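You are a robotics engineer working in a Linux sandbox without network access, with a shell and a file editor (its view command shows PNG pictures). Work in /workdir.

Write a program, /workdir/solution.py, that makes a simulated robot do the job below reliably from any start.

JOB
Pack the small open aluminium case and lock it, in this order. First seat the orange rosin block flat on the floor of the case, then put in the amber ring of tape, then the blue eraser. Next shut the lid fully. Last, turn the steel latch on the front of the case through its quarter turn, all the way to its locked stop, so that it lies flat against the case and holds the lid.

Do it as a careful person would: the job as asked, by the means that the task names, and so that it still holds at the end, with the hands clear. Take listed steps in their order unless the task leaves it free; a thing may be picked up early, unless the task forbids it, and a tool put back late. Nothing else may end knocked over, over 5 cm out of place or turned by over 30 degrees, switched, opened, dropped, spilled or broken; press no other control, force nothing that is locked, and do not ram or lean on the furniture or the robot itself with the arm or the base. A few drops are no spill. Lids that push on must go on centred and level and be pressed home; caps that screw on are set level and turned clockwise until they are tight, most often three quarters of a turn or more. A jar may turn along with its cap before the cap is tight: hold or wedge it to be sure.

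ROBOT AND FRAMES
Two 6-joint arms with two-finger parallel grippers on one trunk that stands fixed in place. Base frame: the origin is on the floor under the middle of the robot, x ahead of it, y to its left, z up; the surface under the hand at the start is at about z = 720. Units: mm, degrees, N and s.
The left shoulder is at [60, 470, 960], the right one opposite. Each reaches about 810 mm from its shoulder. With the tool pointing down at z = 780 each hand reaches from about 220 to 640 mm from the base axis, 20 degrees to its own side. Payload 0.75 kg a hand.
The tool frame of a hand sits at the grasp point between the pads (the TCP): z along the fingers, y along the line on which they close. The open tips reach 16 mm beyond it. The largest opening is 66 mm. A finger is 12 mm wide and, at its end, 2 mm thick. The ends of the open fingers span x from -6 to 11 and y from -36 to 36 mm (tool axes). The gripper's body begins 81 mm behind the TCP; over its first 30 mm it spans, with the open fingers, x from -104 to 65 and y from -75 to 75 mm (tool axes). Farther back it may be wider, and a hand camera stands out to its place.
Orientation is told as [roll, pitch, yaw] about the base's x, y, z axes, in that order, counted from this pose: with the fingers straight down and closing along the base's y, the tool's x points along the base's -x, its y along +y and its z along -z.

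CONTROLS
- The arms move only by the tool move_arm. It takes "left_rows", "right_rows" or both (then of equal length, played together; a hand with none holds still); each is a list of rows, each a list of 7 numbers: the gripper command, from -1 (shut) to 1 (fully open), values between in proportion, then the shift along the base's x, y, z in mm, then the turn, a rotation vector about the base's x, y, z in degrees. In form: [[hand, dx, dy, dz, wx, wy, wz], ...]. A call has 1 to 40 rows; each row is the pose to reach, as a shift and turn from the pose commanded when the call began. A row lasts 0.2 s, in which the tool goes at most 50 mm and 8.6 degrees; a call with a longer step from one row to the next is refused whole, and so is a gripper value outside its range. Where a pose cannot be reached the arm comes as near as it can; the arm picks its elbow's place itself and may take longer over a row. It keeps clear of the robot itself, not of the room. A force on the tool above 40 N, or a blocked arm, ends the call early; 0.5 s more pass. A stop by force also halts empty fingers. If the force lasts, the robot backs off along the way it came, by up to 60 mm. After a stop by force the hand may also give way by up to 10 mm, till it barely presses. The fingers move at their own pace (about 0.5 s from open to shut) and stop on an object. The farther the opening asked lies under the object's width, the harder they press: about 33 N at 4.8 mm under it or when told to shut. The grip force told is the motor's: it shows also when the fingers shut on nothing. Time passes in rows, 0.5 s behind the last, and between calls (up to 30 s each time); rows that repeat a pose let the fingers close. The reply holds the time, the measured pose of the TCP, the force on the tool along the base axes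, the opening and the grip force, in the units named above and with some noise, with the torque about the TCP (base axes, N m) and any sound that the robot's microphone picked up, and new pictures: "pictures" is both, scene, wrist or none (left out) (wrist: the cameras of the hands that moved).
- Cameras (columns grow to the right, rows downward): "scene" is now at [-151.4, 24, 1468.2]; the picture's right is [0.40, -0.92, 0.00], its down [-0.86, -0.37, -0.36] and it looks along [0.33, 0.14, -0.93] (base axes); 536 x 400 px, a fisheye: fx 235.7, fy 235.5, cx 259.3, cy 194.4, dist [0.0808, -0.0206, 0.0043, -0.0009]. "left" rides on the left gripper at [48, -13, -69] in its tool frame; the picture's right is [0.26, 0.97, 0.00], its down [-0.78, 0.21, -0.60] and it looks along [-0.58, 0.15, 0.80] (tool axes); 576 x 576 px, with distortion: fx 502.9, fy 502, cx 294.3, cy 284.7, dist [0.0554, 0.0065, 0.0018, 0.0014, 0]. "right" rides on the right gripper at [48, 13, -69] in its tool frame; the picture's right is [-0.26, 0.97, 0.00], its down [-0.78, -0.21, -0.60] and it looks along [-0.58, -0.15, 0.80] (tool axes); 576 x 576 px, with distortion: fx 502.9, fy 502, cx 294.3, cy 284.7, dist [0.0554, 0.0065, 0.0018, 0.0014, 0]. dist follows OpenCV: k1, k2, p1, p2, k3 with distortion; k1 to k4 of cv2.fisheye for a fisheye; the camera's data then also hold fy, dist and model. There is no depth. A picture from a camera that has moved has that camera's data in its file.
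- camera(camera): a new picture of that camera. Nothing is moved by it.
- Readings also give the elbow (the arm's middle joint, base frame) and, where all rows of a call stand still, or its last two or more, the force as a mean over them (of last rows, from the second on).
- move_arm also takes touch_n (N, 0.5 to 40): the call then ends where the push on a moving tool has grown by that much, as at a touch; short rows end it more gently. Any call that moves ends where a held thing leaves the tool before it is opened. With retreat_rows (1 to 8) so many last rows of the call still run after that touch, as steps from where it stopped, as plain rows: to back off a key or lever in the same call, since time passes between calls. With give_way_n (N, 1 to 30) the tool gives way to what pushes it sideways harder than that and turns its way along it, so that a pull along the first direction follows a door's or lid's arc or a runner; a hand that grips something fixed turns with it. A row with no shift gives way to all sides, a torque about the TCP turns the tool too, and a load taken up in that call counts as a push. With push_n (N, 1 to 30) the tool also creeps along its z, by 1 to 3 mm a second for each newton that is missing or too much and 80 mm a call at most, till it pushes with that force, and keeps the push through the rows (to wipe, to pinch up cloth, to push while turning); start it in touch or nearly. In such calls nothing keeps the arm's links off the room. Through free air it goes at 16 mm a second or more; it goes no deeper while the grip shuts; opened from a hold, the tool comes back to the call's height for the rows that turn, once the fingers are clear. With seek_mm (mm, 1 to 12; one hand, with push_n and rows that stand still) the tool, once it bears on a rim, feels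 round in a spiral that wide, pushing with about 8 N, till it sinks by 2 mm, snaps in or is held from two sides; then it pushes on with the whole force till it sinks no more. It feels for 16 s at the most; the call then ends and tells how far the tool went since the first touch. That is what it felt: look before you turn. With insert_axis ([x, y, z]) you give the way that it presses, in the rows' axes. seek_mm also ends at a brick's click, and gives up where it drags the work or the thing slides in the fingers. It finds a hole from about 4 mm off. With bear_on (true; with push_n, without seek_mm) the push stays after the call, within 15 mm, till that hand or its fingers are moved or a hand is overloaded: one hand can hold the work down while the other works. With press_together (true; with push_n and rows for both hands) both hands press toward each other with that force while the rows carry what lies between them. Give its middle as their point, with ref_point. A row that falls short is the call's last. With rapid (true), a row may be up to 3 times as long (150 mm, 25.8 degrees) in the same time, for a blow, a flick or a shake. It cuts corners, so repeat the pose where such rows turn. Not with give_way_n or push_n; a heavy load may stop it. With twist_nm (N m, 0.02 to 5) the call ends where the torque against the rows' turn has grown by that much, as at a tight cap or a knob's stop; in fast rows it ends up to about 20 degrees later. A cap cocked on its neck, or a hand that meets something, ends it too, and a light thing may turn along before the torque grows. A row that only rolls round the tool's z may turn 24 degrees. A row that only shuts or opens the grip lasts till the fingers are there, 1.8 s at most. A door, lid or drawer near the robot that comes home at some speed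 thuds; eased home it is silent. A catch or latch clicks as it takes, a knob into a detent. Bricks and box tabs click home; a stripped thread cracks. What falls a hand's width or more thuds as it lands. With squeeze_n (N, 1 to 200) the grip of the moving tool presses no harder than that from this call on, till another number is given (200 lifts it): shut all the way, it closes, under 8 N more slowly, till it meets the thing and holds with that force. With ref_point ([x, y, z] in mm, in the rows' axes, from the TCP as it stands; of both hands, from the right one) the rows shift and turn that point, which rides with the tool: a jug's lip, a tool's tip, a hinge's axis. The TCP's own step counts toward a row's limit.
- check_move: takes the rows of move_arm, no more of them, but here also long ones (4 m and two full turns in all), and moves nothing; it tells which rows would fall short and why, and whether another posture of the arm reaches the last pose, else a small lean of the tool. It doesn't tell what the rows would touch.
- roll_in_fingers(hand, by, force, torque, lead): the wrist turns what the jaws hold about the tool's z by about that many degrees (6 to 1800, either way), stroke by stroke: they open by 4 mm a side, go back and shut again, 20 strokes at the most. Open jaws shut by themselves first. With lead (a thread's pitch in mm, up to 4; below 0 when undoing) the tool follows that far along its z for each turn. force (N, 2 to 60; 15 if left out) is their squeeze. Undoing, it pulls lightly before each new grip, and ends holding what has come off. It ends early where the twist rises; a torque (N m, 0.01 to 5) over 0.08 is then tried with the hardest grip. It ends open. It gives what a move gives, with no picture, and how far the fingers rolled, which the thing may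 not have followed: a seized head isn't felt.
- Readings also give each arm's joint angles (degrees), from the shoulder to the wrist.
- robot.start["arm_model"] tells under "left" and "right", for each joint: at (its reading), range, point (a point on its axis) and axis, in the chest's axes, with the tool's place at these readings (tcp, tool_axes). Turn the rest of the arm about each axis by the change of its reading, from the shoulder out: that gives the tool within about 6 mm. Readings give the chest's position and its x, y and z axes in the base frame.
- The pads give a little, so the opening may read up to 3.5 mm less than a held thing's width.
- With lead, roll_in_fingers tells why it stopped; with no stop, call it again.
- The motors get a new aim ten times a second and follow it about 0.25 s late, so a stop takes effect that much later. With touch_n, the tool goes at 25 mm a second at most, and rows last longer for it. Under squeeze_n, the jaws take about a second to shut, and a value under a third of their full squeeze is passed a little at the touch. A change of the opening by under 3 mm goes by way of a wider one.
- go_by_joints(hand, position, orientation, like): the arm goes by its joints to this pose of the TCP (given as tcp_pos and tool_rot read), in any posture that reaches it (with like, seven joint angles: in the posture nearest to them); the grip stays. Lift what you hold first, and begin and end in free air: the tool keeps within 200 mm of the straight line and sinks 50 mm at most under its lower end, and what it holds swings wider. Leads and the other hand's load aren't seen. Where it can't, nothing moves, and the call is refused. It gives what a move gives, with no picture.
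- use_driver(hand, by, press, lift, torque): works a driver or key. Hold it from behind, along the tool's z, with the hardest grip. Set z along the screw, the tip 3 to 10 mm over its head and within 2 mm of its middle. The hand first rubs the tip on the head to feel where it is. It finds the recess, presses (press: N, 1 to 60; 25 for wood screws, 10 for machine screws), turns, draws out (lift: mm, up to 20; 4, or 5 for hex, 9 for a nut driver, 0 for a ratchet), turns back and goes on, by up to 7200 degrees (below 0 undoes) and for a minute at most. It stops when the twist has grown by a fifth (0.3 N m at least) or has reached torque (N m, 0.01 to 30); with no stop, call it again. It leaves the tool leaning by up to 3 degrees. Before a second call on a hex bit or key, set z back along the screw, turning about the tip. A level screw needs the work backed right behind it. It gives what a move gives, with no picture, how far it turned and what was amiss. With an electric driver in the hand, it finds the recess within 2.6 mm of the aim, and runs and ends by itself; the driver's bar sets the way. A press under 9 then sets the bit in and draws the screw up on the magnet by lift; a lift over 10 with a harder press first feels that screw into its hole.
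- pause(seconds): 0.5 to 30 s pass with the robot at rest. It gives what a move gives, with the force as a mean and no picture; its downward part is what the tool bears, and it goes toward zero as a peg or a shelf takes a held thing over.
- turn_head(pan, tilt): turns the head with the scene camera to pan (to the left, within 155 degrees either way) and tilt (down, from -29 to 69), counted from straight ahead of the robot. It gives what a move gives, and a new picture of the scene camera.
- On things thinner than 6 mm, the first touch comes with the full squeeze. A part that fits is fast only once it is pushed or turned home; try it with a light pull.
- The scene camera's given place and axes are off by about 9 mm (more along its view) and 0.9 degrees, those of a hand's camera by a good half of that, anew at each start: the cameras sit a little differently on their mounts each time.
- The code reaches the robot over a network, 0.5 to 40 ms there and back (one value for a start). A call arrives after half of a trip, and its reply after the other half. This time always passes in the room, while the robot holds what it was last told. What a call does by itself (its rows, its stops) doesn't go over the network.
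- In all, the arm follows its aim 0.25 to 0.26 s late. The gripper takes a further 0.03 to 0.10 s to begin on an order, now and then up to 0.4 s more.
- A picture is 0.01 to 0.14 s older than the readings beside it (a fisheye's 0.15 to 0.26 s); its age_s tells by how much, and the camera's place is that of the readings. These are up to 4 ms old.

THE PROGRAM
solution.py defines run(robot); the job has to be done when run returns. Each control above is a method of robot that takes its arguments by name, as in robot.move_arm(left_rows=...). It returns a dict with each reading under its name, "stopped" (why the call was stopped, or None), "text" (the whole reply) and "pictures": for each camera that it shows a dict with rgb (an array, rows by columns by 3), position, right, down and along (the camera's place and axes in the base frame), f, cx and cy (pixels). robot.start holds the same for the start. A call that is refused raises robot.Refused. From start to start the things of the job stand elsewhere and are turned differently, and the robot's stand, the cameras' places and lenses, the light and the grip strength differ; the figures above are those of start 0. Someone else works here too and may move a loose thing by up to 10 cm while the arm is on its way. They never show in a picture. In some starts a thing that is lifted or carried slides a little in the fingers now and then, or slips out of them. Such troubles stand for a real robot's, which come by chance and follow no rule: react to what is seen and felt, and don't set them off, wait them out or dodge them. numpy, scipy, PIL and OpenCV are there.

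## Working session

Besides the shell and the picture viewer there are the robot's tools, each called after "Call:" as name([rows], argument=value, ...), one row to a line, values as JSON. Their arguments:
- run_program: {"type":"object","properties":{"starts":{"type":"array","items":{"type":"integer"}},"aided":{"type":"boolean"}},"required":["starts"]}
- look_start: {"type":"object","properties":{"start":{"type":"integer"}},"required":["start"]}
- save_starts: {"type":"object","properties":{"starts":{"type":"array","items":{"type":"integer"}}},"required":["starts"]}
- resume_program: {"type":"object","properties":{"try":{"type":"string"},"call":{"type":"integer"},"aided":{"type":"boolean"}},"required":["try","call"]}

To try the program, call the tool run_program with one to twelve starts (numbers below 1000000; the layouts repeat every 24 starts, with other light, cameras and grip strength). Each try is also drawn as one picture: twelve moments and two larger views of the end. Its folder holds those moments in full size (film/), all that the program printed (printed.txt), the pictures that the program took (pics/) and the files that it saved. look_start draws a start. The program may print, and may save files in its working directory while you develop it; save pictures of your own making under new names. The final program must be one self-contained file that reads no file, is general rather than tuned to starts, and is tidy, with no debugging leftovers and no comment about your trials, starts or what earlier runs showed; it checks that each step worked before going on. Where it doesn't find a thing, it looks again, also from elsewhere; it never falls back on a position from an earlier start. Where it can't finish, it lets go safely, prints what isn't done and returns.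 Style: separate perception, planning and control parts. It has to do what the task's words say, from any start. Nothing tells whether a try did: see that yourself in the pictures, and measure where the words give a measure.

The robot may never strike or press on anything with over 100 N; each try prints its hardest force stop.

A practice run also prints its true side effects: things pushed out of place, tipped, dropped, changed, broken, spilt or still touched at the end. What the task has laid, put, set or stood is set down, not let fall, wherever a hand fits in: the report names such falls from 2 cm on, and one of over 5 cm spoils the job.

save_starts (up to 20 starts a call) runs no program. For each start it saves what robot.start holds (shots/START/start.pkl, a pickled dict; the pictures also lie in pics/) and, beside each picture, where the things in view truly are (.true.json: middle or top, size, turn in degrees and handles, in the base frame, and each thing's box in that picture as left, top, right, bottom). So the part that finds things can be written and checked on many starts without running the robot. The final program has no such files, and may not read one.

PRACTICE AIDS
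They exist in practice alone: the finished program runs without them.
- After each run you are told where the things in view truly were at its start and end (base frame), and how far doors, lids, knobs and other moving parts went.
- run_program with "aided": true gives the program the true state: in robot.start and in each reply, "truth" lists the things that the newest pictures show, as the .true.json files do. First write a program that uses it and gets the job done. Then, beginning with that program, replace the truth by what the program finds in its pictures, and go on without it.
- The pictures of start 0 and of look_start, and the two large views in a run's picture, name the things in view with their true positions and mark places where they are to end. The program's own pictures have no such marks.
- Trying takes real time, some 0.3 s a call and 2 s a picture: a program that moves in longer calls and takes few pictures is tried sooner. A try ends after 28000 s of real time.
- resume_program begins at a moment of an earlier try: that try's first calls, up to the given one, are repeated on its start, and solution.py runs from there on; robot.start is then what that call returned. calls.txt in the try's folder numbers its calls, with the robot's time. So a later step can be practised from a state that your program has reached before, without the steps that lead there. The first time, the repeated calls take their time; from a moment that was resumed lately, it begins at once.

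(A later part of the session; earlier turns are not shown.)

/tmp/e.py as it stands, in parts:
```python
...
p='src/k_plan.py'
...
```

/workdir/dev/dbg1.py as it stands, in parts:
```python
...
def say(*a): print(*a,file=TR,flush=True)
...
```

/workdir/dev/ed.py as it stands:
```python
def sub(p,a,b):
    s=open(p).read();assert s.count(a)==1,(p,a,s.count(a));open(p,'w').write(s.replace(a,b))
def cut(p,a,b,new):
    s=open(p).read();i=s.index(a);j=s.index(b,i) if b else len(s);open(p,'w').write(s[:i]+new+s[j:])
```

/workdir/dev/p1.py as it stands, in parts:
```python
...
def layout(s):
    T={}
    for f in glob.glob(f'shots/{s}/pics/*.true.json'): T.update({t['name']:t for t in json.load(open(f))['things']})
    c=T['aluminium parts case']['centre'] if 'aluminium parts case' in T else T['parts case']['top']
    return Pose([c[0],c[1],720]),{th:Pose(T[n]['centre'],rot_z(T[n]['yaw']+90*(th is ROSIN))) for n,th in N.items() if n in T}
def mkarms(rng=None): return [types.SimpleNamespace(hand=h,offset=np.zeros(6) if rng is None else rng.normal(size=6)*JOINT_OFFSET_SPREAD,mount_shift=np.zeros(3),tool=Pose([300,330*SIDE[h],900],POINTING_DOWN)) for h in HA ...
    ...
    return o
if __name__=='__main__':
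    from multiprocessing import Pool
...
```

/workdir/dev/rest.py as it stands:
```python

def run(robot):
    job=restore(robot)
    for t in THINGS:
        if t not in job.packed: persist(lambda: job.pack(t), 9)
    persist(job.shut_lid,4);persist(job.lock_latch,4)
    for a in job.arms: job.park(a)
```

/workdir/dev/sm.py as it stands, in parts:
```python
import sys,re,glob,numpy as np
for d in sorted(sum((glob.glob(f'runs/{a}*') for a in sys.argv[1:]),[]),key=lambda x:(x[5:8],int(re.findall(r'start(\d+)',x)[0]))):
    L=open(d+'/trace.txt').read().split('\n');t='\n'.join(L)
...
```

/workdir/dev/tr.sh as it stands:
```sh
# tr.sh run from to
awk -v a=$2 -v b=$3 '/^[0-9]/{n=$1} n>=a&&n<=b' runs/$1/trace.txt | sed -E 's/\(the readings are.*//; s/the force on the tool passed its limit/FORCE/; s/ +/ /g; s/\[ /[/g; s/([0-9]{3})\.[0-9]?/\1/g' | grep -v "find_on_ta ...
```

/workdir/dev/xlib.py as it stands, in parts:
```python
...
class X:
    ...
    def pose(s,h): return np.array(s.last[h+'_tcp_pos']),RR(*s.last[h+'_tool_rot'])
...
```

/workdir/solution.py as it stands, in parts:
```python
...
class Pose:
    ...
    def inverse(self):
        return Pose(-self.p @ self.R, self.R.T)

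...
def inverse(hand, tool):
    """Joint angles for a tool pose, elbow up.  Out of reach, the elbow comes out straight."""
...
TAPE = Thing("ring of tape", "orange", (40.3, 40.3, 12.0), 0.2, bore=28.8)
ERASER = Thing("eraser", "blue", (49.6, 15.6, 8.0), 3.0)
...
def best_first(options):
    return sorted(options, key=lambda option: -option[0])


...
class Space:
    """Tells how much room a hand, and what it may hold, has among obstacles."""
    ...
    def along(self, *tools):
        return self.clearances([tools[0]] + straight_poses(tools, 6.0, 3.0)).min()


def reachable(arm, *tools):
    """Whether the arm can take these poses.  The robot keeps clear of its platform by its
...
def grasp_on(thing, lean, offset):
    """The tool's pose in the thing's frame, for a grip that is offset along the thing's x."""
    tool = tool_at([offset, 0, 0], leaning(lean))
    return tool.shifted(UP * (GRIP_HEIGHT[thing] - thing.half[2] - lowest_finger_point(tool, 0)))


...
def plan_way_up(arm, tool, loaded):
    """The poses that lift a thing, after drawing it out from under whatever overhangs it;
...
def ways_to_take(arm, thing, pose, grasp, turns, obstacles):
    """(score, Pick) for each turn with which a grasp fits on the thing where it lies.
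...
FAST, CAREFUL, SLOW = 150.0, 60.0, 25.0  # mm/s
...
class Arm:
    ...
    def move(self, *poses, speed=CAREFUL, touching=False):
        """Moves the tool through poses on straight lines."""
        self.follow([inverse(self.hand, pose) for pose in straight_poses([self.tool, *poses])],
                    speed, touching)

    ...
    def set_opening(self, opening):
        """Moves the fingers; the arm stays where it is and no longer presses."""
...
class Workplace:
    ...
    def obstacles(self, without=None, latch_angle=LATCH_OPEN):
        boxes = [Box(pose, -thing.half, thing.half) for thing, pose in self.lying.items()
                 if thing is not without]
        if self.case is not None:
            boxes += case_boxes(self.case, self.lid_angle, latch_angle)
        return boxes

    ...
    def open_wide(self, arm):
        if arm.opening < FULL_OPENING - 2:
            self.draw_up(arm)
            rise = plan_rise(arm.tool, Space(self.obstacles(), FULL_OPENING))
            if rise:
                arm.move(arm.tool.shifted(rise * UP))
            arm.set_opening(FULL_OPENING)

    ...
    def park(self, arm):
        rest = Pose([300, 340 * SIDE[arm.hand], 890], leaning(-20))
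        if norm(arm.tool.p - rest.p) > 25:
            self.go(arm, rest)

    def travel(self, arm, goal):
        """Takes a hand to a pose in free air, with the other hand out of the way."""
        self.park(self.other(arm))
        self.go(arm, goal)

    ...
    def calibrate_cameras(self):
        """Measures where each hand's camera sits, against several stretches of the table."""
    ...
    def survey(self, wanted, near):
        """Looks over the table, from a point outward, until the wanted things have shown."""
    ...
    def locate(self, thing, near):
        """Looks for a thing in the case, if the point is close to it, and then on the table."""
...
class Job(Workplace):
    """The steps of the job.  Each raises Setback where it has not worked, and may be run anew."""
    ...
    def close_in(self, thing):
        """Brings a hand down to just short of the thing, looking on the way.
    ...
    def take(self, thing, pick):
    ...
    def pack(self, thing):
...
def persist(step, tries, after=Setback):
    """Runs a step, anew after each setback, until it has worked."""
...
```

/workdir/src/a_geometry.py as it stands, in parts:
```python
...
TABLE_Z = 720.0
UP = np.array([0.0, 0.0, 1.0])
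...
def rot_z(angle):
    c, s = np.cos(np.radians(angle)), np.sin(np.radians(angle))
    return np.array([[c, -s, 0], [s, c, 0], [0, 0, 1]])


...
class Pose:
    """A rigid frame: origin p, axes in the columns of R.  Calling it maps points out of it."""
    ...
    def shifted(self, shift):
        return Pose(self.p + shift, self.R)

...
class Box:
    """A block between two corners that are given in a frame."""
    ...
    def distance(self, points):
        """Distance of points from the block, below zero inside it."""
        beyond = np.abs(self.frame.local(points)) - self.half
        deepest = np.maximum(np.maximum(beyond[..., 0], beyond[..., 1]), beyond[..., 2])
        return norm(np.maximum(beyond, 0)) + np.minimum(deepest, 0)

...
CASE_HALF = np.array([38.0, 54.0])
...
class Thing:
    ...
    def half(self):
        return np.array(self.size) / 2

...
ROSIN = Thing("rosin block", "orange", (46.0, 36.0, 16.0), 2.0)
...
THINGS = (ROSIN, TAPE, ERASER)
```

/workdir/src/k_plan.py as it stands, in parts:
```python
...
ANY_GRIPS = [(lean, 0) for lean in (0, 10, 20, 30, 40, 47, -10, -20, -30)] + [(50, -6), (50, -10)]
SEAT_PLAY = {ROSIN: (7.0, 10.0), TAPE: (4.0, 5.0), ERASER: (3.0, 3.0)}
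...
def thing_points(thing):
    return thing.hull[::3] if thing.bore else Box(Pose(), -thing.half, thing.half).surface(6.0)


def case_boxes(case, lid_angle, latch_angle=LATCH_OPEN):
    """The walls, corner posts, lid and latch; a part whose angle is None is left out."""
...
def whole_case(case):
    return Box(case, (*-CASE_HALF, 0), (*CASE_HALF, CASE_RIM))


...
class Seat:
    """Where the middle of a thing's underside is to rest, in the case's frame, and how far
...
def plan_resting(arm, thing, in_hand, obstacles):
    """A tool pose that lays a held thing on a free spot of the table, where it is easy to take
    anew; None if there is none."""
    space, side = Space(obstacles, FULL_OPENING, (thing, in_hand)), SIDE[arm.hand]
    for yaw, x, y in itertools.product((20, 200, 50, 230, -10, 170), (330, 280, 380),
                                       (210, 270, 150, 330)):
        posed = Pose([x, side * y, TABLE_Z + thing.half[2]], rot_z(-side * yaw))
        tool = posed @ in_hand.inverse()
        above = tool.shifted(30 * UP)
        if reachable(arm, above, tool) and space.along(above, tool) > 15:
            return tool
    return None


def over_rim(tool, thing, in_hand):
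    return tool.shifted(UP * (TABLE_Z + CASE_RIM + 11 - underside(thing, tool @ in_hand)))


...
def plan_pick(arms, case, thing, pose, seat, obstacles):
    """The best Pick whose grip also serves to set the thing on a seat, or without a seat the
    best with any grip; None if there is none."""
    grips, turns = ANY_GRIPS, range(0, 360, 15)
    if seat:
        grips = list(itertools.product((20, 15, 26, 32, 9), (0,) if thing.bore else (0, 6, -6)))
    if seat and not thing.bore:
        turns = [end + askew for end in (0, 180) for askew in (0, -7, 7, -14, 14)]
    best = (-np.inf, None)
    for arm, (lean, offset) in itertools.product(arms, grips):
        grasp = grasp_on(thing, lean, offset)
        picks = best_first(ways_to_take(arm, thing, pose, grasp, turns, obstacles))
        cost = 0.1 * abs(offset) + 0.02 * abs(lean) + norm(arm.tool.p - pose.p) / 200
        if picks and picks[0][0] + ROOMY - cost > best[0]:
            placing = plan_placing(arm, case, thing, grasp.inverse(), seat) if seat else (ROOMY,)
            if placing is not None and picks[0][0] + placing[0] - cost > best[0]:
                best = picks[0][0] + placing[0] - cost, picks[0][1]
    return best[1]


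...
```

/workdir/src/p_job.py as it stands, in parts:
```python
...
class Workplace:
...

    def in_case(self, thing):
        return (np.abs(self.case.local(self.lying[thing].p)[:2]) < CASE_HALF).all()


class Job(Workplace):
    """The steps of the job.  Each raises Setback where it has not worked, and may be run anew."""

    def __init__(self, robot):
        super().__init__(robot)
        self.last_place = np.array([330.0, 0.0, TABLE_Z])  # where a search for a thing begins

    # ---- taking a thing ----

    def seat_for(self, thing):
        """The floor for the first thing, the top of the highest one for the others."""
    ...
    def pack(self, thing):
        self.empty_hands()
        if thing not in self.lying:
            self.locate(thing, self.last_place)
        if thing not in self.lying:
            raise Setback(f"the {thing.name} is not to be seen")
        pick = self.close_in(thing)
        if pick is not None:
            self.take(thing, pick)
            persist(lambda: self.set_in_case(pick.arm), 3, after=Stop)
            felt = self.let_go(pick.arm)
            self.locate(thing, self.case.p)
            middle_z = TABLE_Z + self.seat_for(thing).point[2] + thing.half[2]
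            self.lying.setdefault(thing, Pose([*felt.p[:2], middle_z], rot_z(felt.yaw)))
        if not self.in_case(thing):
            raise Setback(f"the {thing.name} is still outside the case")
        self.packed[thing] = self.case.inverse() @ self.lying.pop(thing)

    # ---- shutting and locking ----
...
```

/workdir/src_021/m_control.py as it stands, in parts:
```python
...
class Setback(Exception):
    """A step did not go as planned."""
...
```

```bash
cd /workdir && cat > dev/p6.py <<'E'
"""plans for things that have been moved at random"""
from p1 import *
import re
def full(s):
    case,P=layout(s)
    for d in sorted(glob.glob('runs/0*/trace.txt')):
        if int(re.search(r'start(\d+)',d)[1])%24==s:
            t=open(d).read()
            for n,th in zip(('rosin','tape','eraser'),THINGS):
                m=re.search(n+r'=(-?\d+),(-?\d+),(72\d) y(-?\d+)',t)
                if m and th not in P: P[th]=Pose(list(map(int,m.groups()[:3])),rot_z(int(m[4])+90*(th is ROSIN)))
    return case,P
def one(seed):
    rng=np.random.default_rng(seed);s=seed%24;case,P=full(s);i=rng.integers(3);th=THINGS[i]
    if th not in P: return None
    arms=mkarms();rest={t:p for t,p in P.items() if THINGS.index(t)>i}
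    obs=case_boxes(case,100)+[Box(p,-t.half,t.half) for t,p in rest.items()]
    for _ in range(100):
        a=rng.uniform(0,360);pose=Pose(P[th].p+rot_z(a)@[rng.uniform(50,100),0,0],rot_z(rng.uniform(-12,12))@P[th].R)
        pts=pose(thing_points(th));gap=min(b.distance(pts).min() for b in obs+[whole_case(case)])
        if gap>6 and pts[:,0].min()>case.p[0]-280: break
    seat=Seat(np.array([2.*(i>0),0,(3,19,31)[i]]),SEAT_PLAY[th])
    k=plan_pick(arms,case,th,pose,seat,obs);kind='seat'
    if k is None: k=plan_pick(arms,case,th,pose,None,obs);kind='any' if k else 'NONE'
    return kind,s,th.name,pose.p[:2].round(),round(pose.yaw),'rel',(pose.p-case.p)[:2].round(),'gap %.0f'%gap,k and (k.arm.hand,round(180-k.grasp.tilt),round(k.width))
if __name__=='__main__':
    from multiprocessing import Pool
    n=0
    for r in Pool().imap(one,range(int(sys.argv[1]),int(sys.argv[2]))):
        n+=r is not None
        if r and r[0]!='seat': print(*r,flush=True)
    print(n)
E
time OMP_NUM_THREADS=1 timeout 560 python3 dev/p6.py 0 360
```

```text
any 4 eraser [209.  -8.] 89 rel [-261.   42.] gap 171 ('right', 30, 50)
any 11 rosin block [ 233. -183.] -74 rel [-187. -133.] gap 133 ('right', 20, 46)
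any 9 eraser [199. 206.] -96 rel [-221.  156.] gap 180 ('left', 30, 50)
any 14 rosin block [366. -47.] -54 rel [-104.    3.] gap 7 ('right', 10, 46)
any 21 eraser [169.  22.] 69 rel [-251.   72.] gap 172 ('left', 50, 48)
any 21 eraser [200.  16.] 76 rel [-220.   66.] gap 140 ('right', 40, 50)
any 4 eraser [210.  -2.] 71 rel [-260.   48.] gap 173 ('right', 30, 50)
any 8 eraser [187. 172.] 34 rel [-233.  172.] gap 211 ('left', 50, 16)
any 4 rosin block [ 238. -311.] 30 rel [-232. -261.] gap 256 ('right', 10, 36)
any 9 eraser [233. 231.] -81 rel [-187.  181.] gap 173 ('left', 10, 50)
NONE 16 ring of tape [165.   5.] -54 rel [-255.    5.] gap 152 None
any 2 ring of tape [171. -81.] -29 rel [-249. -131.] gap 186 ('right', 40, 40)
any 9 eraser [195. 287.] -96 rel [-225.  237.] gap 241 ('left', 40, 50)
any 18 ring of tape [185. -43.] 127 rel [-235.  -93.] gap 153 ('right', 40, 40)
any 4 eraser [200.  57.] 86 rel [-270.  107.] gap 195 ('left', 30, 50)
any 12 eraser [176. 126.] 0 rel [-244.  126.] gap 175 ('left', 40, 16)
any 8 rosin block [215. -17.] 88 rel [-205.  -17.] gap 71 ('right', 20, 46)
any 4 eraser [241. -49.] 90 rel [-229.    1.] gap 138 ('right', 10, 50)
any 8 rosin block [202. -81.] 74 rel [-218.  -81.] gap 122 ('right', 30, 46)
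any 12 rosin block [ 232. -233.] 101 rel [-188. -233.] gap 206 ('right', 20, 46)
any 23 ring of tape [171.  64.] 90 rel [-249.   14.] gap 107 ('left', 40, 40)
any 12 ring of tape [166.  28.] -176 rel [-254.   28.] gap 108 ('left', 50, 40)
any 4 rosin block [ 239. -318.] 30 rel [-231. -268.] gap 261 ('right', 10, 36)
any 8 rosin block [183. -29.] 80 rel [-237.  -29.] gap 105 ('right', 40, 46)
any 22 eraser [165. 229.] 66 rel [-255.  179.] gap 227 ('left', 50, 50)
360
real	7m39.730s
user	14m26.463s
sys	0m0.422s
```

```bash
cd /workdir && python3 - <<'E'
import sys;sys.path.insert(0,'dev')
from p1 import *
a=mkarms()[0];obs=case_boxes(Pose([420,0,720]),100)
for lean,off in ((47,0),(50,-6),(50,-10)):
  for turn in (165,180,195):
    t=Pose([165,5,726])@Pose(R=rot_z(turn))@grasp_on(TAPE,lean,off);ab=t@Pose([9,0,-58])
    print(lean,off,turn,inverse('left',t).round(),reachable(a,t),reachable(a,ab),Space(obs,58).along(ab,t).round(1),plan_way_up(a,t,Space(obs,40,(TAPE,grasp_on(TAPE,lean,off).inverse()))) is not None)
E
cat > dev/stage.py <<'E'

def stage(job,thing,target):
    global plan_pick
    obs=job.obstacles(without=thing);goal=plan_pick(job.arms,job.case,thing,target,None,obs)
    if goal is None: say('no stage plan',target.p);return
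    grasp=goal.in_hand.inverse();turn=(target.inverse()@goal.grasp@goal.in_hand).yaw;orig=plan_pick
    def forced(arms,case,thing,pose,seat,obstacles):
        w=best_first(ways_to_take(goal.arm,thing,pose,grasp,range(0,360,15) if thing.bore else (turn,turn+180),obstacles));return w[0][1] if w else None
    plan_pick=forced
    try: pick=job.close_in(thing)
    finally: plan_pick=orig
    if pick is None: say('no stage pick');return
    with contextlib.suppress(Setback): job.take(thing,pick)
    arm=pick.arm
    job.travel(arm,goal.way_up[-1]);arm.move(*goal.way_up[::-1],goal.grasp,speed=SLOW,touching=True)
    arm.load=None;arm.set_opening(goal.opening);arm.move(goal.above);job.open_wide(arm);job.park(arm);say('STAGED',thing.name,target.p)
    return True
def run(robot):
    job=Job(robot);job.calibrate_cameras();persist(job.calibrate_arms,3);job.survey(THINGS,job.last_place)
    rng=np.random.default_rng(int(abs(sum(robot.start['left_tcp_pos']))*10))
    for t in (ROSIN,ERASER):
        for _ in range(6):
            if t not in job.lying: job.locate(t,job.last_place)
            p=job.lying[t].p
            try:
                if stage(job,t,Pose([rng.uniform(job.case.p[0]-255,225),p[1]+rng.uniform(-30,30),p[2]],rot_z(rng.uniform(60,120)))): break
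            except Setback: pass
    for t in THINGS: persist(lambda: job.pack(t), 9)
    persist(job.shut_lid,4);persist(job.lock_latch,4)
    for a in job.arms: job.park(a)
E
cat src/*.py dev/stage.py dev/dbg1.py > solution.py
```

```text
47 0 165 [  63.   68.   50.   33.   97. -138.] False False 11.8 False
47 0 180 [  61.   61.   65.   40.   83. -135.] True True 11.8 True
47 0 195 [  59.   55.   79.   48.   71. -133.] False True 11.8 True
50 -6 165 [  62.   72.   43.   35.  102. -137.] False False 6.7 False
50 -6 180 [  59.   63.   62.   41.   87. -135.] True True 6.7 False
50 -6 195 [  57.   56.   77.   49.   74. -134.] False True 6.7 True
50 -10 165 [  62.   73.   41.   35.  102. -137.] False False 6.7 False
50 -10 180 [  59.   64.   61.   41.   88. -135.] True True 6.7 False
50 -10 195 [  57.   57.   77.   49.   74. -134.] False True 6.7 True
```

Call:
run_program(starts=[56,57,84], aided=true)

```text
start 56: the program ran to its end; ended at 473 s after 206 calls; force stops 0; side effects: none; picture: runs/023_start56/film.png
truly, at the start (base frame, mm): rosin block middle [266.0, -82.0, 728.0], turned -7.0 degrees; parts case top [420.0, 0.0, 723.0], turned -90.0 degrees; amber tape roll middle [328.0, 35.0, 726.0], turned -133.0 degrees; blue eraser middle [258.0, 160.0, 724.0], turned 36.0 degrees; parts case lid middle [487.0, 0.0, 805.0], turned to 100.0 degrees (shut 0.0, open 100.0); parts case latch middle [365.0, 0.0, 743.0], turned to 80.0 degrees (shut 0.0, open 80.0); parts case handle middle [504.0, 0.0, 817.0], turned to 0.0 degrees (shut 0.0, open 178.0); aluminium parts case middle [420.0, 0.0, 745.0], turned -90.0 degrees; alcohol bottle cap middle [669.0, -152.0, 822.0], turned 72.0 degrees; glass screen guard middle [552.0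, 171.0, 720.0], turned 142.0 degrees; navy curtain middle [524.0, -482.0, 1033.0], its own corners [[504.0, -649.0, 153.0], [533.0, -308.0, 154.0], [537.0, -305.0, 1910.0], [519.0, -650.0, 1910.0]], 2% lying open; sealed cleaner tin middle [629.0, 73.0, 788.0], turned 83.0 degrees; repair book cover middle [545.0, 338.0, 734.0], turned to -0.0 degrees (shut 0.0, open 180.0); toothpick pot cap middle [659.0, -226.0, 784.0], turned 90.0 degrees; repair book middle [545.0, 338.0, 727.0], turned 86.0 degrees; lamp lower arm middle [739.0, 208.0, 942.0], turned to -0.0 degrees (shut -15.0, open 35.0)
truly, at the end (base frame, mm): parts case lid middle [424.0, -3.0, 792.0], turned to -0.0 degrees (shut 0.0, open 100.0); parts case latch middle [381.0, -1.0, 756.0], turned to 0.1 degrees (shut 0.0, open 80.0); steel parts dish middle [490.0, 455.0, 728.0], turned 90.0 degrees; repair book cover middle [545.0, 338.0, 734.0], turned to -0.0 degrees (shut 0.0, open 180.0); repair book middle [545.0, 338.0, 727.0], turned 86.0 degrees; navy curtain middle [524.0, -482.0, 1033.0], its own corners [[504.0, -649.0, 153.0], [533.0, -308.0, 154.0], [537.0, -305.0, 1910.0], [519.0, -650.0, 1910.0]], 2% lying open; glass screen guard middle [552.0, 171.0, 720.0], turned 142.0 degrees; heating mat plug middle [440.0, 640.0, 753.0], turned 90.0 degrees; parts case handle middle [409.0, -2.0, 806.0], turned to -0.0 degrees (shut 0.0, open 178.0); aluminium parts case middle [424.0, -3.0, 745.0], turned -92.0 degrees; toothpick pot cap middle [659.0, -226.0, 784.0], turned 90.0 degrees; white wiping rag middle [643.0, 213.0, 724.0], its own corners [[643.0, 114.0, 721.0], [579.0, 206.0, 721.0], [646.0, 307.0, 721.0], [581.0, 221.0, 723.0]], 58% lying open; desk lamp cord middle [661.0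, 427.0, 731.0]; alcohol bottle cap middle [669.0, -152.0, 822.0], turned 72.0 degrees; sealed cleaner tin middle [629.0, 73.0, 788.0], turned 83.0 degrees; alcohol bottle middle [669.0, -152.0, 766.0], turned 72.0 degrees
truly, parts that move: parts case lid turns from 0 (shut) to 100 (open) degrees: 100 at the start, -0 to 100 on the way, -0 at the end; parts case latch turns from 0 (shut) to 80 (open) degrees: 80 at the start, 0.1 to 80 on the way, 0.1 at the end; parts case handle turns from 0 (shut) to 178 (open) degrees: 0 at the start, 0 to 0.1 on the way, -0 at the end; repair book cover turns from 0 (shut) to 180 (open) degrees: -0 at the start, -0 to -0 on the way, -0 at the end; lamp lower arm turns from -15 (shut) to 35 (open) degrees: -0 at the start, -0 to -0 on the way, -0 at the end; nipper handle turns from 0 (shut) to 28 (open) degrees: -0 at the start, -0 to -0 on the way, -0 at the end
the rosin block has to be laid down and taken anew; trying again
the eraser has to be laid down and taken anew; trying again
the eraser is no longer where it was; trying again

start 57: the program ran to its end; ended at 509 s after 217 calls; force stops 0; side effects: none; picture: runs/023_start57/film.png
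truly, at the start (base frame, mm): rosin block middle [362.0, -163.0, 728.0], turned 14.0 degrees; parts case top [420.0, 50.0, 723.0], turned -90.0 degrees; amber tape roll middle [278.0, 56.0, 726.0], turned 127.0 degrees; blue eraser middle [286.0, 246.0, 724.0], turned -90.0 degrees; parts case lid middle [487.0, 50.0, 805.0], turned to 100.0 degrees (shut 0.0, open 100.0); parts case latch middle [365.0, 50.0, 743.0], turned to 80.0 degrees (shut 0.0, open 80.0); parts case handle middle [504.0, 50.0, 817.0], turned to 0.0 degrees (shut 0.0, open 178.0); aluminium parts case middle [420.0, 50.0, 745.0], turned -90.0 degrees; alcohol bottle cap middle [669.0, -102.0, 822.0], turned 72.0 degrees; navy curtain middle [524.0, -432.0, 1033.0], its own corners [[504.0, -599.0, 153.0], [533.0, -258.0, 154.0], [537.0, -255.0, 1910.0], [519.0, -600.0, 1910.0]], 2% lying open; toothpick pot cap middle [659.0, -176.0, 784.0], turned 90.0 degrees; sealed cleaner tin middle [629.0, 123.0, 788.0], turned 83.0 degrees; alcohol bottle middle [669.0, -102.0, 766.0], turned 72.0 degrees; toothpick middle [650.0, -179.0, 753.0], turned 90.0 degrees; toothpick middle [655.0, -165.0, 753.0], turned 90.0 degrees; toothpick middle [654.0, -172.0, 753.0], turned 90.0 degrees
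truly, at the end (base frame, mm): parts case lid middle [422.0, 47.0, 792.0], turned to -0.0 degrees (shut 0.0, open 100.0); parts case latch middle [380.0, 48.0, 756.0], turned to 0.1 degrees (shut 0.0, open 80.0); navy curtain middle [524.0, -432.0, 1033.0], its own corners [[504.0, -599.0, 153.0], [533.0, -258.0, 154.0], [537.0, -255.0, 1910.0], [519.0, -600.0, 1910.0]], 2% lying open; repair book cover middle [545.0, 388.0, 734.0], turned to -0.0 degrees (shut 0.0, open 180.0); repair book middle [545.0, 388.0, 727.0], turned 86.0 degrees; steel parts dish middle [490.0, 505.0, 728.0], turned 90.0 degrees; parts case handle middle [407.0, 48.0, 806.0], turned to -0.0 degrees (shut 0.0, open 178.0); glass screen guard middle [552.0, 221.0, 720.0], turned 142.0 degrees; aluminium parts case middle [422.0, 47.0, 745.0], turned -92.0 degrees; desk lamp plug middle [570.0, 570.0, 753.0], turned 90.0 degrees; white wiping rag middle [643.0, 263.0, 724.0], its own corners [[643.0, 164.0, 721.0], [579.0, 256.0, 721.0], [646.0, 357.0, 721.0], [581.0, 271.0, 723.0]], 58% lying open; heating mat plug middle [440.0, 690.0, 753.0], turned 90.0 degrees; sealed cleaner tin middle [629.0, 123.0, 788.0], turned 83.0 degrees; toothpick pot cap middle [659.0, -176.0, 784.0], turned 90.0 degrees; desk lamp cord middle [661.0, 477.0, 731.0]; lamp swivel middle [718.0, 288.0, 767.0], turned to -0.0 degrees (shut -70.0, open 70.0)
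truly, parts that move: parts case lid turns from 0 (shut) to 100 (open) degrees: 100 at the start, -0 to 100 on the way, -0 at the end; parts case latch turns from 0 (shut) to 80 (open) degrees: 80 at the start, 0.1 to 80 on the way, 0.1 at the end; parts case handle turns from 0 (shut) to 178 (open) degrees: 0 at the start, 0 to 0.1 on the way, -0 at the end; repair book cover turns from 0 (shut) to 180 (open) degrees: -0 at the start, -0 to -0 on the way, -0 at the end; nipper handle turns from 0 (shut) to 28 (open) degrees: -0 at the start, -0 to -0 on the way, -0 at the end; lamp lower arm turns from -15 (shut) to 35 (open) degrees: -0 at the start, -0 to -0 on the way, -0 at the end; lamp swivel turns from -70 (shut) to 70 (open) degrees: -0 at the start, -0 to -0 on the way, -0 at the end
the rosin block has to be laid down and taken anew; trying again
the eraser has to be laid down and taken anew; trying again
the eraser has to be laid down and taken anew; trying again

start 84: the program ran to its end; ended at 163 s after 61 calls; force stops 0; side effects: none; picture: runs/023_start84/film.png
truly, at the start (base frame, mm): rosin block middle [296.0, -208.0, 728.0], turned 17.0 degrees; parts case top [420.0, 0.0, 723.0], turned -90.0 degrees; blue eraser middle [265.0, 139.0, 724.0], turned -2.0 degrees; parts case lid middle [487.0, 0.0, 805.0], turned to 100.0 degrees (shut 0.0, open 100.0); aluminium parts case middle [420.0, 0.0, 745.0], turned -90.0 degrees; glass screen guard middle [552.0, 171.0, 720.0], turned 142.0 degrees; sealed cleaner tin middle [629.0, 73.0, 788.0], turned 83.0 degrees; repair book cover middle [545.0, 338.0, 734.0], turned to -0.0 degrees (shut 0.0, open 180.0); navy curtain middle [524.0, -482.0, 1033.0], its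 own corners [[504.0, -649.0, 153.0], [533.0, -308.0, 154.0], [537.0, -305.0, 1910.0], [519.0, -650.0, 1910.0]], 2% lying open; repair book middle [545.0, 338.0, 727.0], turned 86.0 degrees; phone display middle [677.0, 67.0, 792.0], turned 173.0 degrees; alcohol bottle cap middle [669.0, -152.0, 822.0], turned 72.0 degrees; white wiping rag middle [643.0, 213.0, 724.0], its own corners [[643.0, 114.0, 721.0], [579.0, 206.0, 721.0], [646.0, 307.0, 721.0], [581.0, 221.0, 723.0]], 58% lying open; toothpick pot cap middle [659.0, -226.0, 784.0], turned 90.0 degrees; lamp lower arm middle [739.0, 208.0, 942.0], turned to -0.0 degrees (shut -15.0, open 35.0); toothpick middle [650.0, -229.0, 753.0], turned 90.0 degrees
truly, at the end (base frame, mm): rosin block middle [169.0, -192.0, 728.0], turned 15.0 degrees; parts case top [420.0, 0.0, 723.0], turned -90.0 degrees; amber tape roll middle [228.0, 75.0, 726.0], turned -171.0 degrees; blue eraser middle [191.0, 139.0, 724.0], turned -68.0 degrees; parts case lid middle [487.0, 0.0, 805.0], turned to 100.0 degrees (shut 0.0, open 100.0); parts case latch middle [365.0, 0.0, 743.0], turned to 80.0 degrees (shut 0.0, open 80.0); steel parts dish middle [490.0, 455.0, 728.0], turned 90.0 degrees; repair book cover middle [545.0, 338.0, 734.0], turned to -0.0 degrees (shut 0.0, open 180.0); repair book middle [545.0, 338.0, 727.0], turned 86.0 degrees; navy curtain middle [524.0, -482.0, 1033.0], its own corners [[504.0, -649.0, 153.0], [533.0, -308.0, 154.0], [537.0, -305.0, 1910.0], [519.0, -650.0, 1910.0]], 2% lying open; glass screen guard middle [552.0, 171.0, 720.0], turned 142.0 degrees; heating mat plug middle [440.0, 640.0, 753.0], turned 90.0 degrees; toothpick pot cap middle [659.0, -226.0, 784.0], turned 90.0 degrees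; aluminium parts case middle [420.0, 0.0, 745.0], turned -90.0 degrees; white wiping rag middle [643.0, 213.0, 724.0], its own corners [[643.0, 114.0, 721.0], [579.0, 206.0, 721.0], [646.0, 307.0, 721.0], [581.0, 221.0, 723.0]], 58% lying open; desk lamp cord middle [661.0, 427.0, 731.0]
truly, parts that move: parts case lid turns from 0 (shut) to 100 (open) degrees: 100 at the start, 100 to 100 on the way, 100 at the end; repair book cover turns from 0 (shut) to 180 (open) degrees: -0 at the start, -0 to -0 on the way, -0 at the end; lamp lower arm turns from -15 (shut) to 35 (open) degrees: -0 at the start, -0 to -0 on the way, -0 at the end; parts case latch turns from 0 (shut) to 80 (open) degrees: 80 at the start, 80 to 80 on the way, 80 at the end; parts case handle turns from 0 (shut) to 178 (open) degrees: 0 at the start, 0 to 0 on the way, 0 at the end; nipper handle turns from 0 (shut) to 28 (open) degrees: -0 at the start, -0 to -0 on the way, -0 at the end
the rosin block is still outside the case; trying again
the rosin block is still outside the case; trying again
the rosin block is still outside the case; trying again
the rosin block is still outside the case; trying again
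the rosin block is still outside the case; trying again
the rosin block is still outside the case; trying again
the rosin block is still outside the case; trying again
the rosin block is still outside the case; trying again
EXC                     ~~~~~~~~^^^
  File "solution.py", line 1704, in pack
    raise Setback(f"the {thing.name} is still outside the case")
<run_path>.Setback: the rosin block is still outside the case
```

```bash
cd /workdir && for s in 56 57; do echo == $s; grep -E "STAGED|stage|SETBACK|PIC . [rte]|plan_pick|TEXT" runs/023_start$s/trace.txt | cut -c1-90 | grep -v ",7[4-9][0-9] y" | head -32; done; echo == 84; bash dev/tr.sh 023_start84 22 62 | cut -c1-120 | grep -v "park\|find_on_table\|plan_pick None\|outside" | head -50
```

```text
== 56
3 PIC l rosin=266,-82,728 y-7 t0; tape=328,35,726 y-133 t0; eraser=258,160,724 y36 t0; lid
    plan_pick ('right', 'lean 40', np.float64(64.00000000000003)) False
SETBACK the rosin block has to be laid down and taken anew
STAGED rosin block [ 189.4 -111.1  728.6]
    plan_pick ('left', 'lean 50', np.float64(66.0)) False
no stage pick
    plan_pick ('left', 'lean 30', np.float64(66.0)) False
51 PIC l rosin=188,-107,728 y-14 t0;
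SETBACK the eraser has to be laid down and taken anew
STAGED eraser [209.8 137.2 723.4]
65 PIC l eraser=208,139,724 y84 t0;
    plan_pick None True
    plan_pick ('right', 'lean 40', np.float64(64.00000000000001)) False
SETBACK the rosin block has to be laid down and taken anew
91 PIC r rosin=325,-202,728 y113 t0;
    plan_pick ('right', 'lean 15', np.float64(54.0)) True
115 PIC r rosin=426,0,731 y97 t0;
    plan_pick ('right', 'lean 20', np.float64(58.3)) True
    plan_pick None True
    plan_pick ('left', 'lean 30', np.float64(66.0)) False
SETBACK the eraser has to be laid down and taken anew
156 PIC l eraser=328,211,724 y-21 t0;
    plan_pick ('left', 'lean 9', np.float64(33.6)) True
160 PIC l eraser=305,264,724 y-21 t0;
SETBACK the eraser is no longer where it was
162 PIC l eraser=303,270,724 y-20 t0;
    plan_pick ('left', 'lean 20', np.float64(33.6)) True
192 TEXT ['heard: thud']
201 TEXT ['heard: click']
== 57
3 PIC l rosin=362,-163,728 y14 t0; tape=278,56,726 y127 t0; eraser=286,246,724 y-90 t0; li
    plan_pick ('right', 'lean 47', np.float64(64.00000000000003)) False
no stage pick
    plan_pick ('right', 'lean 40', np.float64(64.0)) False
31 PIC r rosin=355,-90,728 y16 t0;
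SETBACK the rosin block is no longer where it was
    plan_pick ('right', 'lean 30', np.float64(64.0)) False
SETBACK the rosin block has to be laid down and taken anew
STAGED rosin block [210.2 -92.8 727.5]
    plan_pick ('left', 'lean 47', np.float64(66.0)) False
50 PIC l rosin=213,-90,728 y20 t0;
SETBACK the eraser has to be laid down and taken anew
STAGED eraser [176.5 220.4 723.5]
64 PIC l eraser=186,222,724 y-70 t0;
    plan_pick None True
    plan_pick ('right', 'lean 30', np.float64(64.00000000000001)) False
SETBACK the rosin block has to be laid down and taken anew
87 PIC r rosin=331,-206,728 y-70 t0;
    plan_pick ('right', 'lean 9', np.float64(54.0)) True
111 PIC r rosin=423,58,731 y-84 t0;
    plan_pick ('left', 'lean 9', np.float64(58.3)) True
    plan_pick None True
    plan_pick ('left', 'lean 50', np.float64(66.0)) False
SETBACK the eraser has to be laid down and taken anew
151 PIC l eraser=231,238,724 y-70 t0;
    plan_pick None True
    plan_pick ('left', 'lean 20', np.float64(66.0)) False
SETBACK the eraser has to be laid down and taken anew
172 PIC l eraser=335,214,724 y160 t0;
    plan_pick ('left', 'lean 9', np.float64(33.6)) True
203 TEXT ['heard: thud']
212 TEXT ['heard: click']
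== 84
22 PIC l tape=228,75,726 y-171 t0;
24 76s r survey/travel/go to [272 -106 927] miss [-0.6 -0.3 0.6] w 66.0 q82 F18
25 PIC r
 plan_pick ('right', 'lean 50', np.float64(66.0)) False
26 84s r close_in/travel/go to [351 -205 759] miss [2.1 0.9 -0.3] w 66.0 q68 F12
27 PIC r
29 88s r close_in to [314 -207 738] miss [2. 1.1 1.1] w 66.0 q79 F22
30 PIC r
31 92s r take to [298 -207 728] miss [1.9 0.6 0.7] w 66.0 q83 F19
34 96s r take to [298 -207 760] miss [0. -0.3 -0.7] w 45.8 q84 F17
SETBACK the rosin block has to be laid down and taken anew
35 98s r travel/go to [222 -183 761] miss [1.1 1.7 -0.5] w 45.8 q95 F19
36 103s r to [174 -190 729] miss [1.5 1.4 0.5] w 45.8 q103 F16
38 107s r to [224 -183 759] miss [1.2 -1. 0.2] w 65.9 q94 F17
STAGED rosin block [168 -191 727]
 plan_pick ('left', 'lean 50', np.float64(55.354262562735954)) False
no stage pick
 plan_pick ('left', 'lean 40', np.float64(66.0)) False
40 120s l close_in/travel/go to [278 183 763 ] miss [0.7 -0.1 -0.5] w 65.9 q131 F7
41 PIC l rosin=169,-192,728 y15 t0;
43 125s l close_in to [269 153 738] miss [-0.4 1. -0.6] w 65.9 q128 F13
44 PIC l eraser=296,76,724 y-5 t0;
45 128s l close_in to [278 181 764] miss [0.2 0.6 -1.5] w 65.9 q131 F15
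46 130s l close_in/travel/go to [278 181 764] miss [-0.1 0.4 -1.1] w 65.9 q131 F8
47 PIC l
48 133s l close_in/travel/go to [311 115 763] miss [0. 0.1 -0. ] w 65.9 q115 F15
49 PIC l
51 138s l close_in to [300 90.1 738] miss [0.3 0.3 -0.3] w 65.9 q113 F14
52 PIC l
53 140s l take to [295 77. 726] miss [0. 0.3 0.2] w 65.9 q111 F14
56 145s l take to [295 77. 758] miss [-0.1 1.9 -1.3] w 50.5 q112 F14
SETBACK the eraser has to be laid down and taken anew
57 148s l travel/go to [211 146 756] miss [0.7 -0.2 0.7] w 50.5 q105 F13
58 152s l to [187 142 724] miss [2.1 -1.5 1.8] w 50.5 q106 F18
60 156s l to [230 150 763 ] miss [1.1 -1.2 0.8] w 65.7 q102 F9
STAGED eraser [187 142 722]
Traceback (most recent call last):
 File "solution.py", line 1894, in run
 try: _run(robot)
 ~~~~^^^^^^^
 File "solution.py", line 1844, in run
 for t in THINGS: persist(lambda: job.pack(t), 9)
 ~~~~~~~^^^^^^^^^^^^^^^^^^^^^^^^
 File "solution.py", line 1792, in persist
 return step()
 File "solution.py", line 1844, in <lambda>
 for t in THINGS: persist(lambda: job.pack(t), 9)
 ~~~~~~~~^^^
 File "solution.py", line 1704, in pack
```

```bash
cd /workdir && cat > /tmp/e.py <<'E'
exec(open('dev/ed.py').read())
p='src/k_plan.py'
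sub(p,'    grips, turns = ANY_GRIPS, range(0, 360, 15)\n','    grips, turns = ANY_GRIPS, [*range(0, 360, 15), 180 - pose.yaw]  # the last faces the platform\n')
cut(p,'    for yaw, x, y in itertools.product((20, 200','def over_rim','''    options = []
    for yaw, x, y in itertools.product((20, 200, 50, 230, -10, 170), (330, 280, 380),
                                       (210, 270, 150, 330)):
        posed = Pose([x, side * y, TABLE_Z + thing.half[2]], rot_z(-side * yaw))
        tool = posed @ in_hand.inverse()
        above = tool.shifted(30 * UP)
        if reachable(arm, above, tool):
            options.append((min(15, round(space.along(above, tool))), tool))
    return next((tool for room, tool in best_first(options) if room > 3), None)


''')
p='src/p_job.py'
cut(p,'''
    def in_case(self, thing):''','\n\nclass Job','')
sub(p,'''        if not self.in_case(thing):
            raise Setback(f"the {thing.name} is still outside the case")
        self.packed[thing] = self.case.inverse() @ self.lying.pop(thing)
''','''        pose = self.case.inverse() @ self.lying.pop(thing)
        if (np.abs(pose.p[:2]) > CASE_HALF).any():
            raise Setback(f"the {thing.name} is still outside the case")
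        self.packed[thing] = pose
''')
E
python3 /tmp/e.py && python3 dev/lint.py; python3 dev/mk.py 023_start84 60 dev/rest.py
```

```text
unused __call__
unused __matmul__
move_arm 
```

Call:
resume_program(try="023_start84", call=60, aided=true)

```text
start 84: the program ran to its end; ended at 632 s after 232 calls; force stops 0; side effects: none; picture: runs/024_start84/film.png
truly, at the start (base frame, mm): rosin block middle [296.0, -208.0, 728.0], turned 17.0 degrees; parts case top [420.0, 0.0, 723.0], turned -90.0 degrees; blue eraser middle [265.0, 139.0, 724.0], turned -2.0 degrees; parts case lid middle [487.0, 0.0, 805.0], turned to 100.0 degrees (shut 0.0, open 100.0); aluminium parts case middle [420.0, 0.0, 745.0], turned -90.0 degrees; glass screen guard middle [552.0, 171.0, 720.0], turned 142.0 degrees; sealed cleaner tin middle [629.0, 73.0, 788.0], turned 83.0 degrees; repair book cover middle [545.0, 338.0, 734.0], turned to -0.0 degrees (shut 0.0, open 180.0); navy curtain middle [524.0, -482.0, 1033.0], its own corners [[504.0, -649.0, 153.0], [533.0, -308.0, 154.0], [537.0, -305.0, 1910.0], [519.0, -650.0, 1910.0]], 2% lying open; repair book middle [545.0, 338.0, 727.0], turned 86.0 degrees; phone display middle [677.0, 67.0, 792.0], turned 173.0 degrees; alcohol bottle cap middle [669.0, -152.0, 822.0], turned 72.0 degrees; white wiping rag middle [643.0, 213.0, 724.0], its own corners [[643.0, 114.0, 721.0], [579.0, 206.0, 721.0], [646.0, 307.0, 721.0], [581.0, 221.0, 723.0]], 58% lying open; toothpick pot cap middle [659.0, -226.0, 784.0], turned 90.0 degrees; lamp lower arm middle [739.0, 208.0, 942.0], turned to -0.0 degrees (shut -15.0, open 35.0); toothpick middle [650.0, -229.0, 753.0], turned 90.0 degrees
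truly, at the end (base frame, mm): parts case lid middle [424.0, -3.0, 792.0], turned to -0.0 degrees (shut 0.0, open 100.0); parts case latch middle [382.0, -2.0, 756.0], turned to 0.1 degrees (shut 0.0, open 80.0); steel parts dish middle [490.0, 455.0, 728.0], turned 90.0 degrees; repair book cover middle [545.0, 338.0, 734.0], turned to -0.0 degrees (shut 0.0, open 180.0); repair book middle [545.0, 338.0, 727.0], turned 86.0 degrees; navy curtain middle [524.0, -482.0, 1033.0], its own corners [[504.0, -649.0, 153.0], [533.0, -308.0, 154.0], [537.0, -305.0, 1910.0], [519.0, -650.0, 1910.0]], 2% lying open; glass screen guard middle [552.0, 171.0, 720.0], turned 142.0 degrees; heating mat plug middle [440.0, 640.0, 753.0], turned 90.0 degrees; parts case handle middle [409.0, -3.0, 806.0], turned to -0.0 degrees (shut 0.0, open 178.0); toothpick pot cap middle [659.0, -226.0, 784.0], turned 90.0 degrees; aluminium parts case middle [425.0, -3.0, 745.0], turned -92.0 degrees; white wiping rag middle [643.0, 213.0, 724.0], its own corners [[643.0, 114.0, 721.0], [579.0, 206.0, 721.0], [646.0, 307.0, 721.0], [581.0, 221.0, 723.0]], 58% lying open; desk lamp cord middle [661.0, 427.0, 731.0]; alcohol bottle cap middle [669.0, -152.0, 822.0], turned 72.0 degrees; alcohol bottle middle [669.0, -152.0, 766.0], turned 72.0 degrees; sealed cleaner tin middle [629.0, 73.0, 788.0], turned 83.0 degrees
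truly, parts that move: parts case lid turns from 0 (shut) to 100 (open) degrees: 100 at the start, -0 to 100 on the way, -0 at the end; repair book cover turns from 0 (shut) to 180 (open) degrees: -0 at the start, -0 to -0 on the way, -0 at the end; lamp lower arm turns from -15 (shut) to 35 (open) degrees: -0 at the start, -0 to -0 on the way, -0 at the end; nipper handle turns from 0 (shut) to 28 (open) degrees: -0 at the start, -0 to -0 on the way, -0 at the end; lamp swivel turns from -70 (shut) to 70 (open) degrees: -0 at the start, -0 to -0 on the way, -0 at the end; parts case handle turns from 0 (shut) to 178 (open) degrees: 0 at the start, 0 to 0.1 on the way, -0 at the end; parts case latch turns from 0 (shut) to 80 (open) degrees: 80 at the start, 0.1 to 80 on the way, 0.1 at the end
the rosin block is still outside the case; trying again
the rosin block has to be laid down and taken anew; trying again
the ring of tape is no longer where it was; trying again
the fingers missed the ring of tape; trying again
the fingers missed the ring of tape; trying again
the fingers missed the ring of tape; trying again
the fingers missed the ring of tape; trying again
the fingers missed the ring of tape; trying again
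the fingers missed the ring of tape; trying again
the eraser has to be laid down and taken anew; trying again
```

```bash
cd /workdir && grep -E "SETBACK|PIC . [rte]|plan_pick|TEXT| take to|find_on_table r" runs/024_start84/trace.txt | sed -E 's/ +/ /g; s/np.float64//' | cut -c1-100 | head -95
```

```text
 plan_pick None True
 plan_pick None False
SETBACK the rosin block is still outside the case
3 PIC r rosin=169,-192,728 y15 t0; eraser=191,139,724 y-68 t0; lid=100; case=420,0,745 y-90 t0;
 find_on_table rosin block 0.54 [ 168.4 -191.3 727.8] 105
9 PIC l tape=228,75,726 y-171 t0; latch=80;
 find_on_table ring of tape 0.54 [227.8 76.1 726.1] -2
 find_on_table rosin block 0.96 [ 166.3 -190.2 727.1] 106
 plan_pick None True
 plan_pick ('right', 'lean 47', (66.0)) False
 find_on_table rosin block 0.78 [ 164. -191.3 726.1] 107
 find_on_table rosin block 0.78 [ 164.4 -191.1 726.8] 107
23 208s r take to [ 164.4 -191.1 727.9] miss [ 1.3 0.7 -0. ] w 65.9 q111 F7
26 214s r take to [ 236.4 -190.3 759.9] miss [ 1.1 0. -0.3] w 45.0 q98 F17
SETBACK the rosin block has to be laid down and taken anew
38 PIC r rosin=332,-207,728 y111 t0;
 find_on_table rosin block 0.72 [ 334. -206.4 726.8] 19
 plan_pick ('right', 'lean 9', (54.0)) True
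 find_on_table rosin block 0.67 [ 332.7 -205.2 726.5] 21
 find_on_table rosin block 0.95 [ 332. -205.9 727.6] 21
48 264s r take to [ 332. -205.9 725.9] miss [-0.9 -1.3 -0.8] w 53.9 q121 F13
51 269s r take to [ 332. -205.9 757.9] miss [-0.2 0.3 -1.1] w 34.7 q121 F12
52 PIC r rosin=333,-206,759 y111 t0;
56 PIC r rosin=418,-1,789 y97 t5;
66 PIC r rosin=419,0,731 y97 t0;
 plan_pick None True
 plan_pick ('right', 'lean 40', (58.3)) False
SETBACK the ring of tape is no longer where it was
 find_on_table ring of tape 0.41 [227.5 76.4 726.1] -1
 find_on_table ring of tape 0.59 [227.9 76.1 726.1] 2
 plan_pick ('left', 'lean 26', (58.3)) True
 find_on_table ring of tape 0.87 [226.6 75.6 725.4] 2
 find_on_table ring of tape 0.86 [226.9 76.3 725.4] 4
86 346s l take to [226.9 76.3 725.5] miss [31.4 6.5 27.9] w 58.5 q107 F7
88 349s l take to [249.6 100.9 773.7] miss [32.3 5.2 27.2] w 58.5 q107 F17
SETBACK the fingers missed the ring of tape
 plan_pick ('left', 'lean 26', (58.3)) True
 find_on_table ring of tape 0.86 [226.3 76. 725.2] -3
 find_on_table ring of tape 0.85 [226.5 76.5 725.3] -1
95 361s l take to [226.5 76.5 725.4] miss [28. 4.5 24.1] w 58.8 q102 F7
97 364s l take to [254.1 95.4 773.6] miss [27.5 2.9 24.2] w 58.8 q100 F18
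SETBACK the fingers missed the ring of tape
 plan_pick ('left', 'lean 26', (58.3)) True
 find_on_table ring of tape 0.87 [226.3 75.8 725.3] 4
 find_on_table ring of tape 0.85 [226.7 76.3 725.1] 3
104 376s l take to [226.7 76.3 725.3] miss [22. 3.5 19.2] w 58.5 q106 F5
106 380s l take to [250.8 99.6 773.5] miss [22. 2.2 20. ] w 58.5 q106 F18
SETBACK the fingers missed the ring of tape
 plan_pick ('left', 'lean 26', (58.3)) True
 find_on_table ring of tape 0.86 [226.4 76.3 725.1] -1
 find_on_table ring of tape 0.86 [226.3 76.3 725.2] -2
113 391s l take to [226.3 76.3 725.4] miss [18.5 1.7 16. ] w 58.7 q102 F7
115 394s l take to [254.5 94.4 773.6] miss [16.4 3.6 13.9] w 58.7 q101 F10
SETBACK the fingers missed the ring of tape
 plan_pick ('left', 'lean 26', (58.3)) True
 find_on_table ring of tape 0.85 [226.6 76.1 725.4] 0
 find_on_table ring of tape 0.85 [226.6 76.2 725.5] 1
122 404s l take to [226.6 76.2 725.6] miss [14.2 -2.2 11.6] w 58.7 q106 F11
124 407s l take to [251.3 98.9 773.8] miss [13. 0.6 10. ] w 58.7 q107 F13
SETBACK the fingers missed the ring of tape
 plan_pick ('left', 'lean 26', (58.3)) True
 find_on_table ring of tape 0.85 [226.5 76.4 725.4] 3
 find_on_table ring of tape 0.87 [226.5 76.7 725.6] 0
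131 417s l take to [226.5 76.7 725.8] miss [ 6.3 -0.7 4.9] w 58.7 q102 F6
132 419s l take to [226.5 76.7 721.4] miss [ 8.9 -4.8 6.6] w 58.7 q101 F8
134 422s l take to [255.2 94.2 774. ] miss [ 7. -1.6 5.6] w 58.7 q101 F17
SETBACK the fingers missed the ring of tape
 plan_pick ('left', 'lean 26', (58.3)) True
137 PIC l tape=230,73,726 y-173 t0;
 find_on_table ring of tape 0.85 [228.6 73.6 725.2] 2
 find_on_table ring of tape 0.84 [228.8 73.8 725.3] -1
141 431s l take to [228.8 73.8 725.4] miss [ 3.9 -2. 3.1] w 58.5 q106 F14
142 433s l take to [228.8 73.8 722.9] miss [ 3.2 -1.1 2.7] w 58.5 q107 F7
145 437s l take to [228.8 73.8 757.4] miss [ 2.5 -0.8 1.9] w 39.3 q107 F18
146 PIC l tape=232,71,760 y-173 t0;
149 PIC l tape=421,1,792 y-45 t6;
158 PIC l rosin=420,-1,731 y97 t0; tape=423,0,745 y-44 t0;
 plan_pick None True
 plan_pick ('left', 'lean 40', (66.0)) False
174 504s l take to [190. 141.3 725.7] miss [0.9 0.4 0.1] w 65.8 q113 F6
177 509s l take to [212.1 150.5 757.7] miss [0.7 0.3 0.1] w 48.9 q112 F17
SETBACK the eraser has to be laid down and taken anew
187 PIC l eraser=332,210,724 y-21 t0;
 plan_pick ('left', 'lean 9', (33.6)) True
195 545s l take to [333. 212. 723.7] miss [0.1 0.5 0.7] w 33.6 q121 F13
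198 549s l take to [333. 212. 755.7] miss [-1.3 0.9 -0.9] w 15.0 q121 F16
199 PIC l eraser=331,212,755 y-21 t0;
202 PIC l eraser=423,2,785 y0 t8;
211 PIC l tape=426,-4,745 y-44 t0; eraser=426,-3,755 y-1 t0;
218 TEXT ['heard: thud']
221 PIC l rosin=422,-4,731 y95 t0; tape=428,-7,745 y-46 t0; eraser=428,-6,755 y-3 t0; lid=0; case=42
227 TEXT ['heard: click']
231 PIC l rosin=425,-4,731 y95 t0; tape=431,-8,745 y-46 t0; eraser=431,-6,755 y-2 t0; latch=0; case=
```

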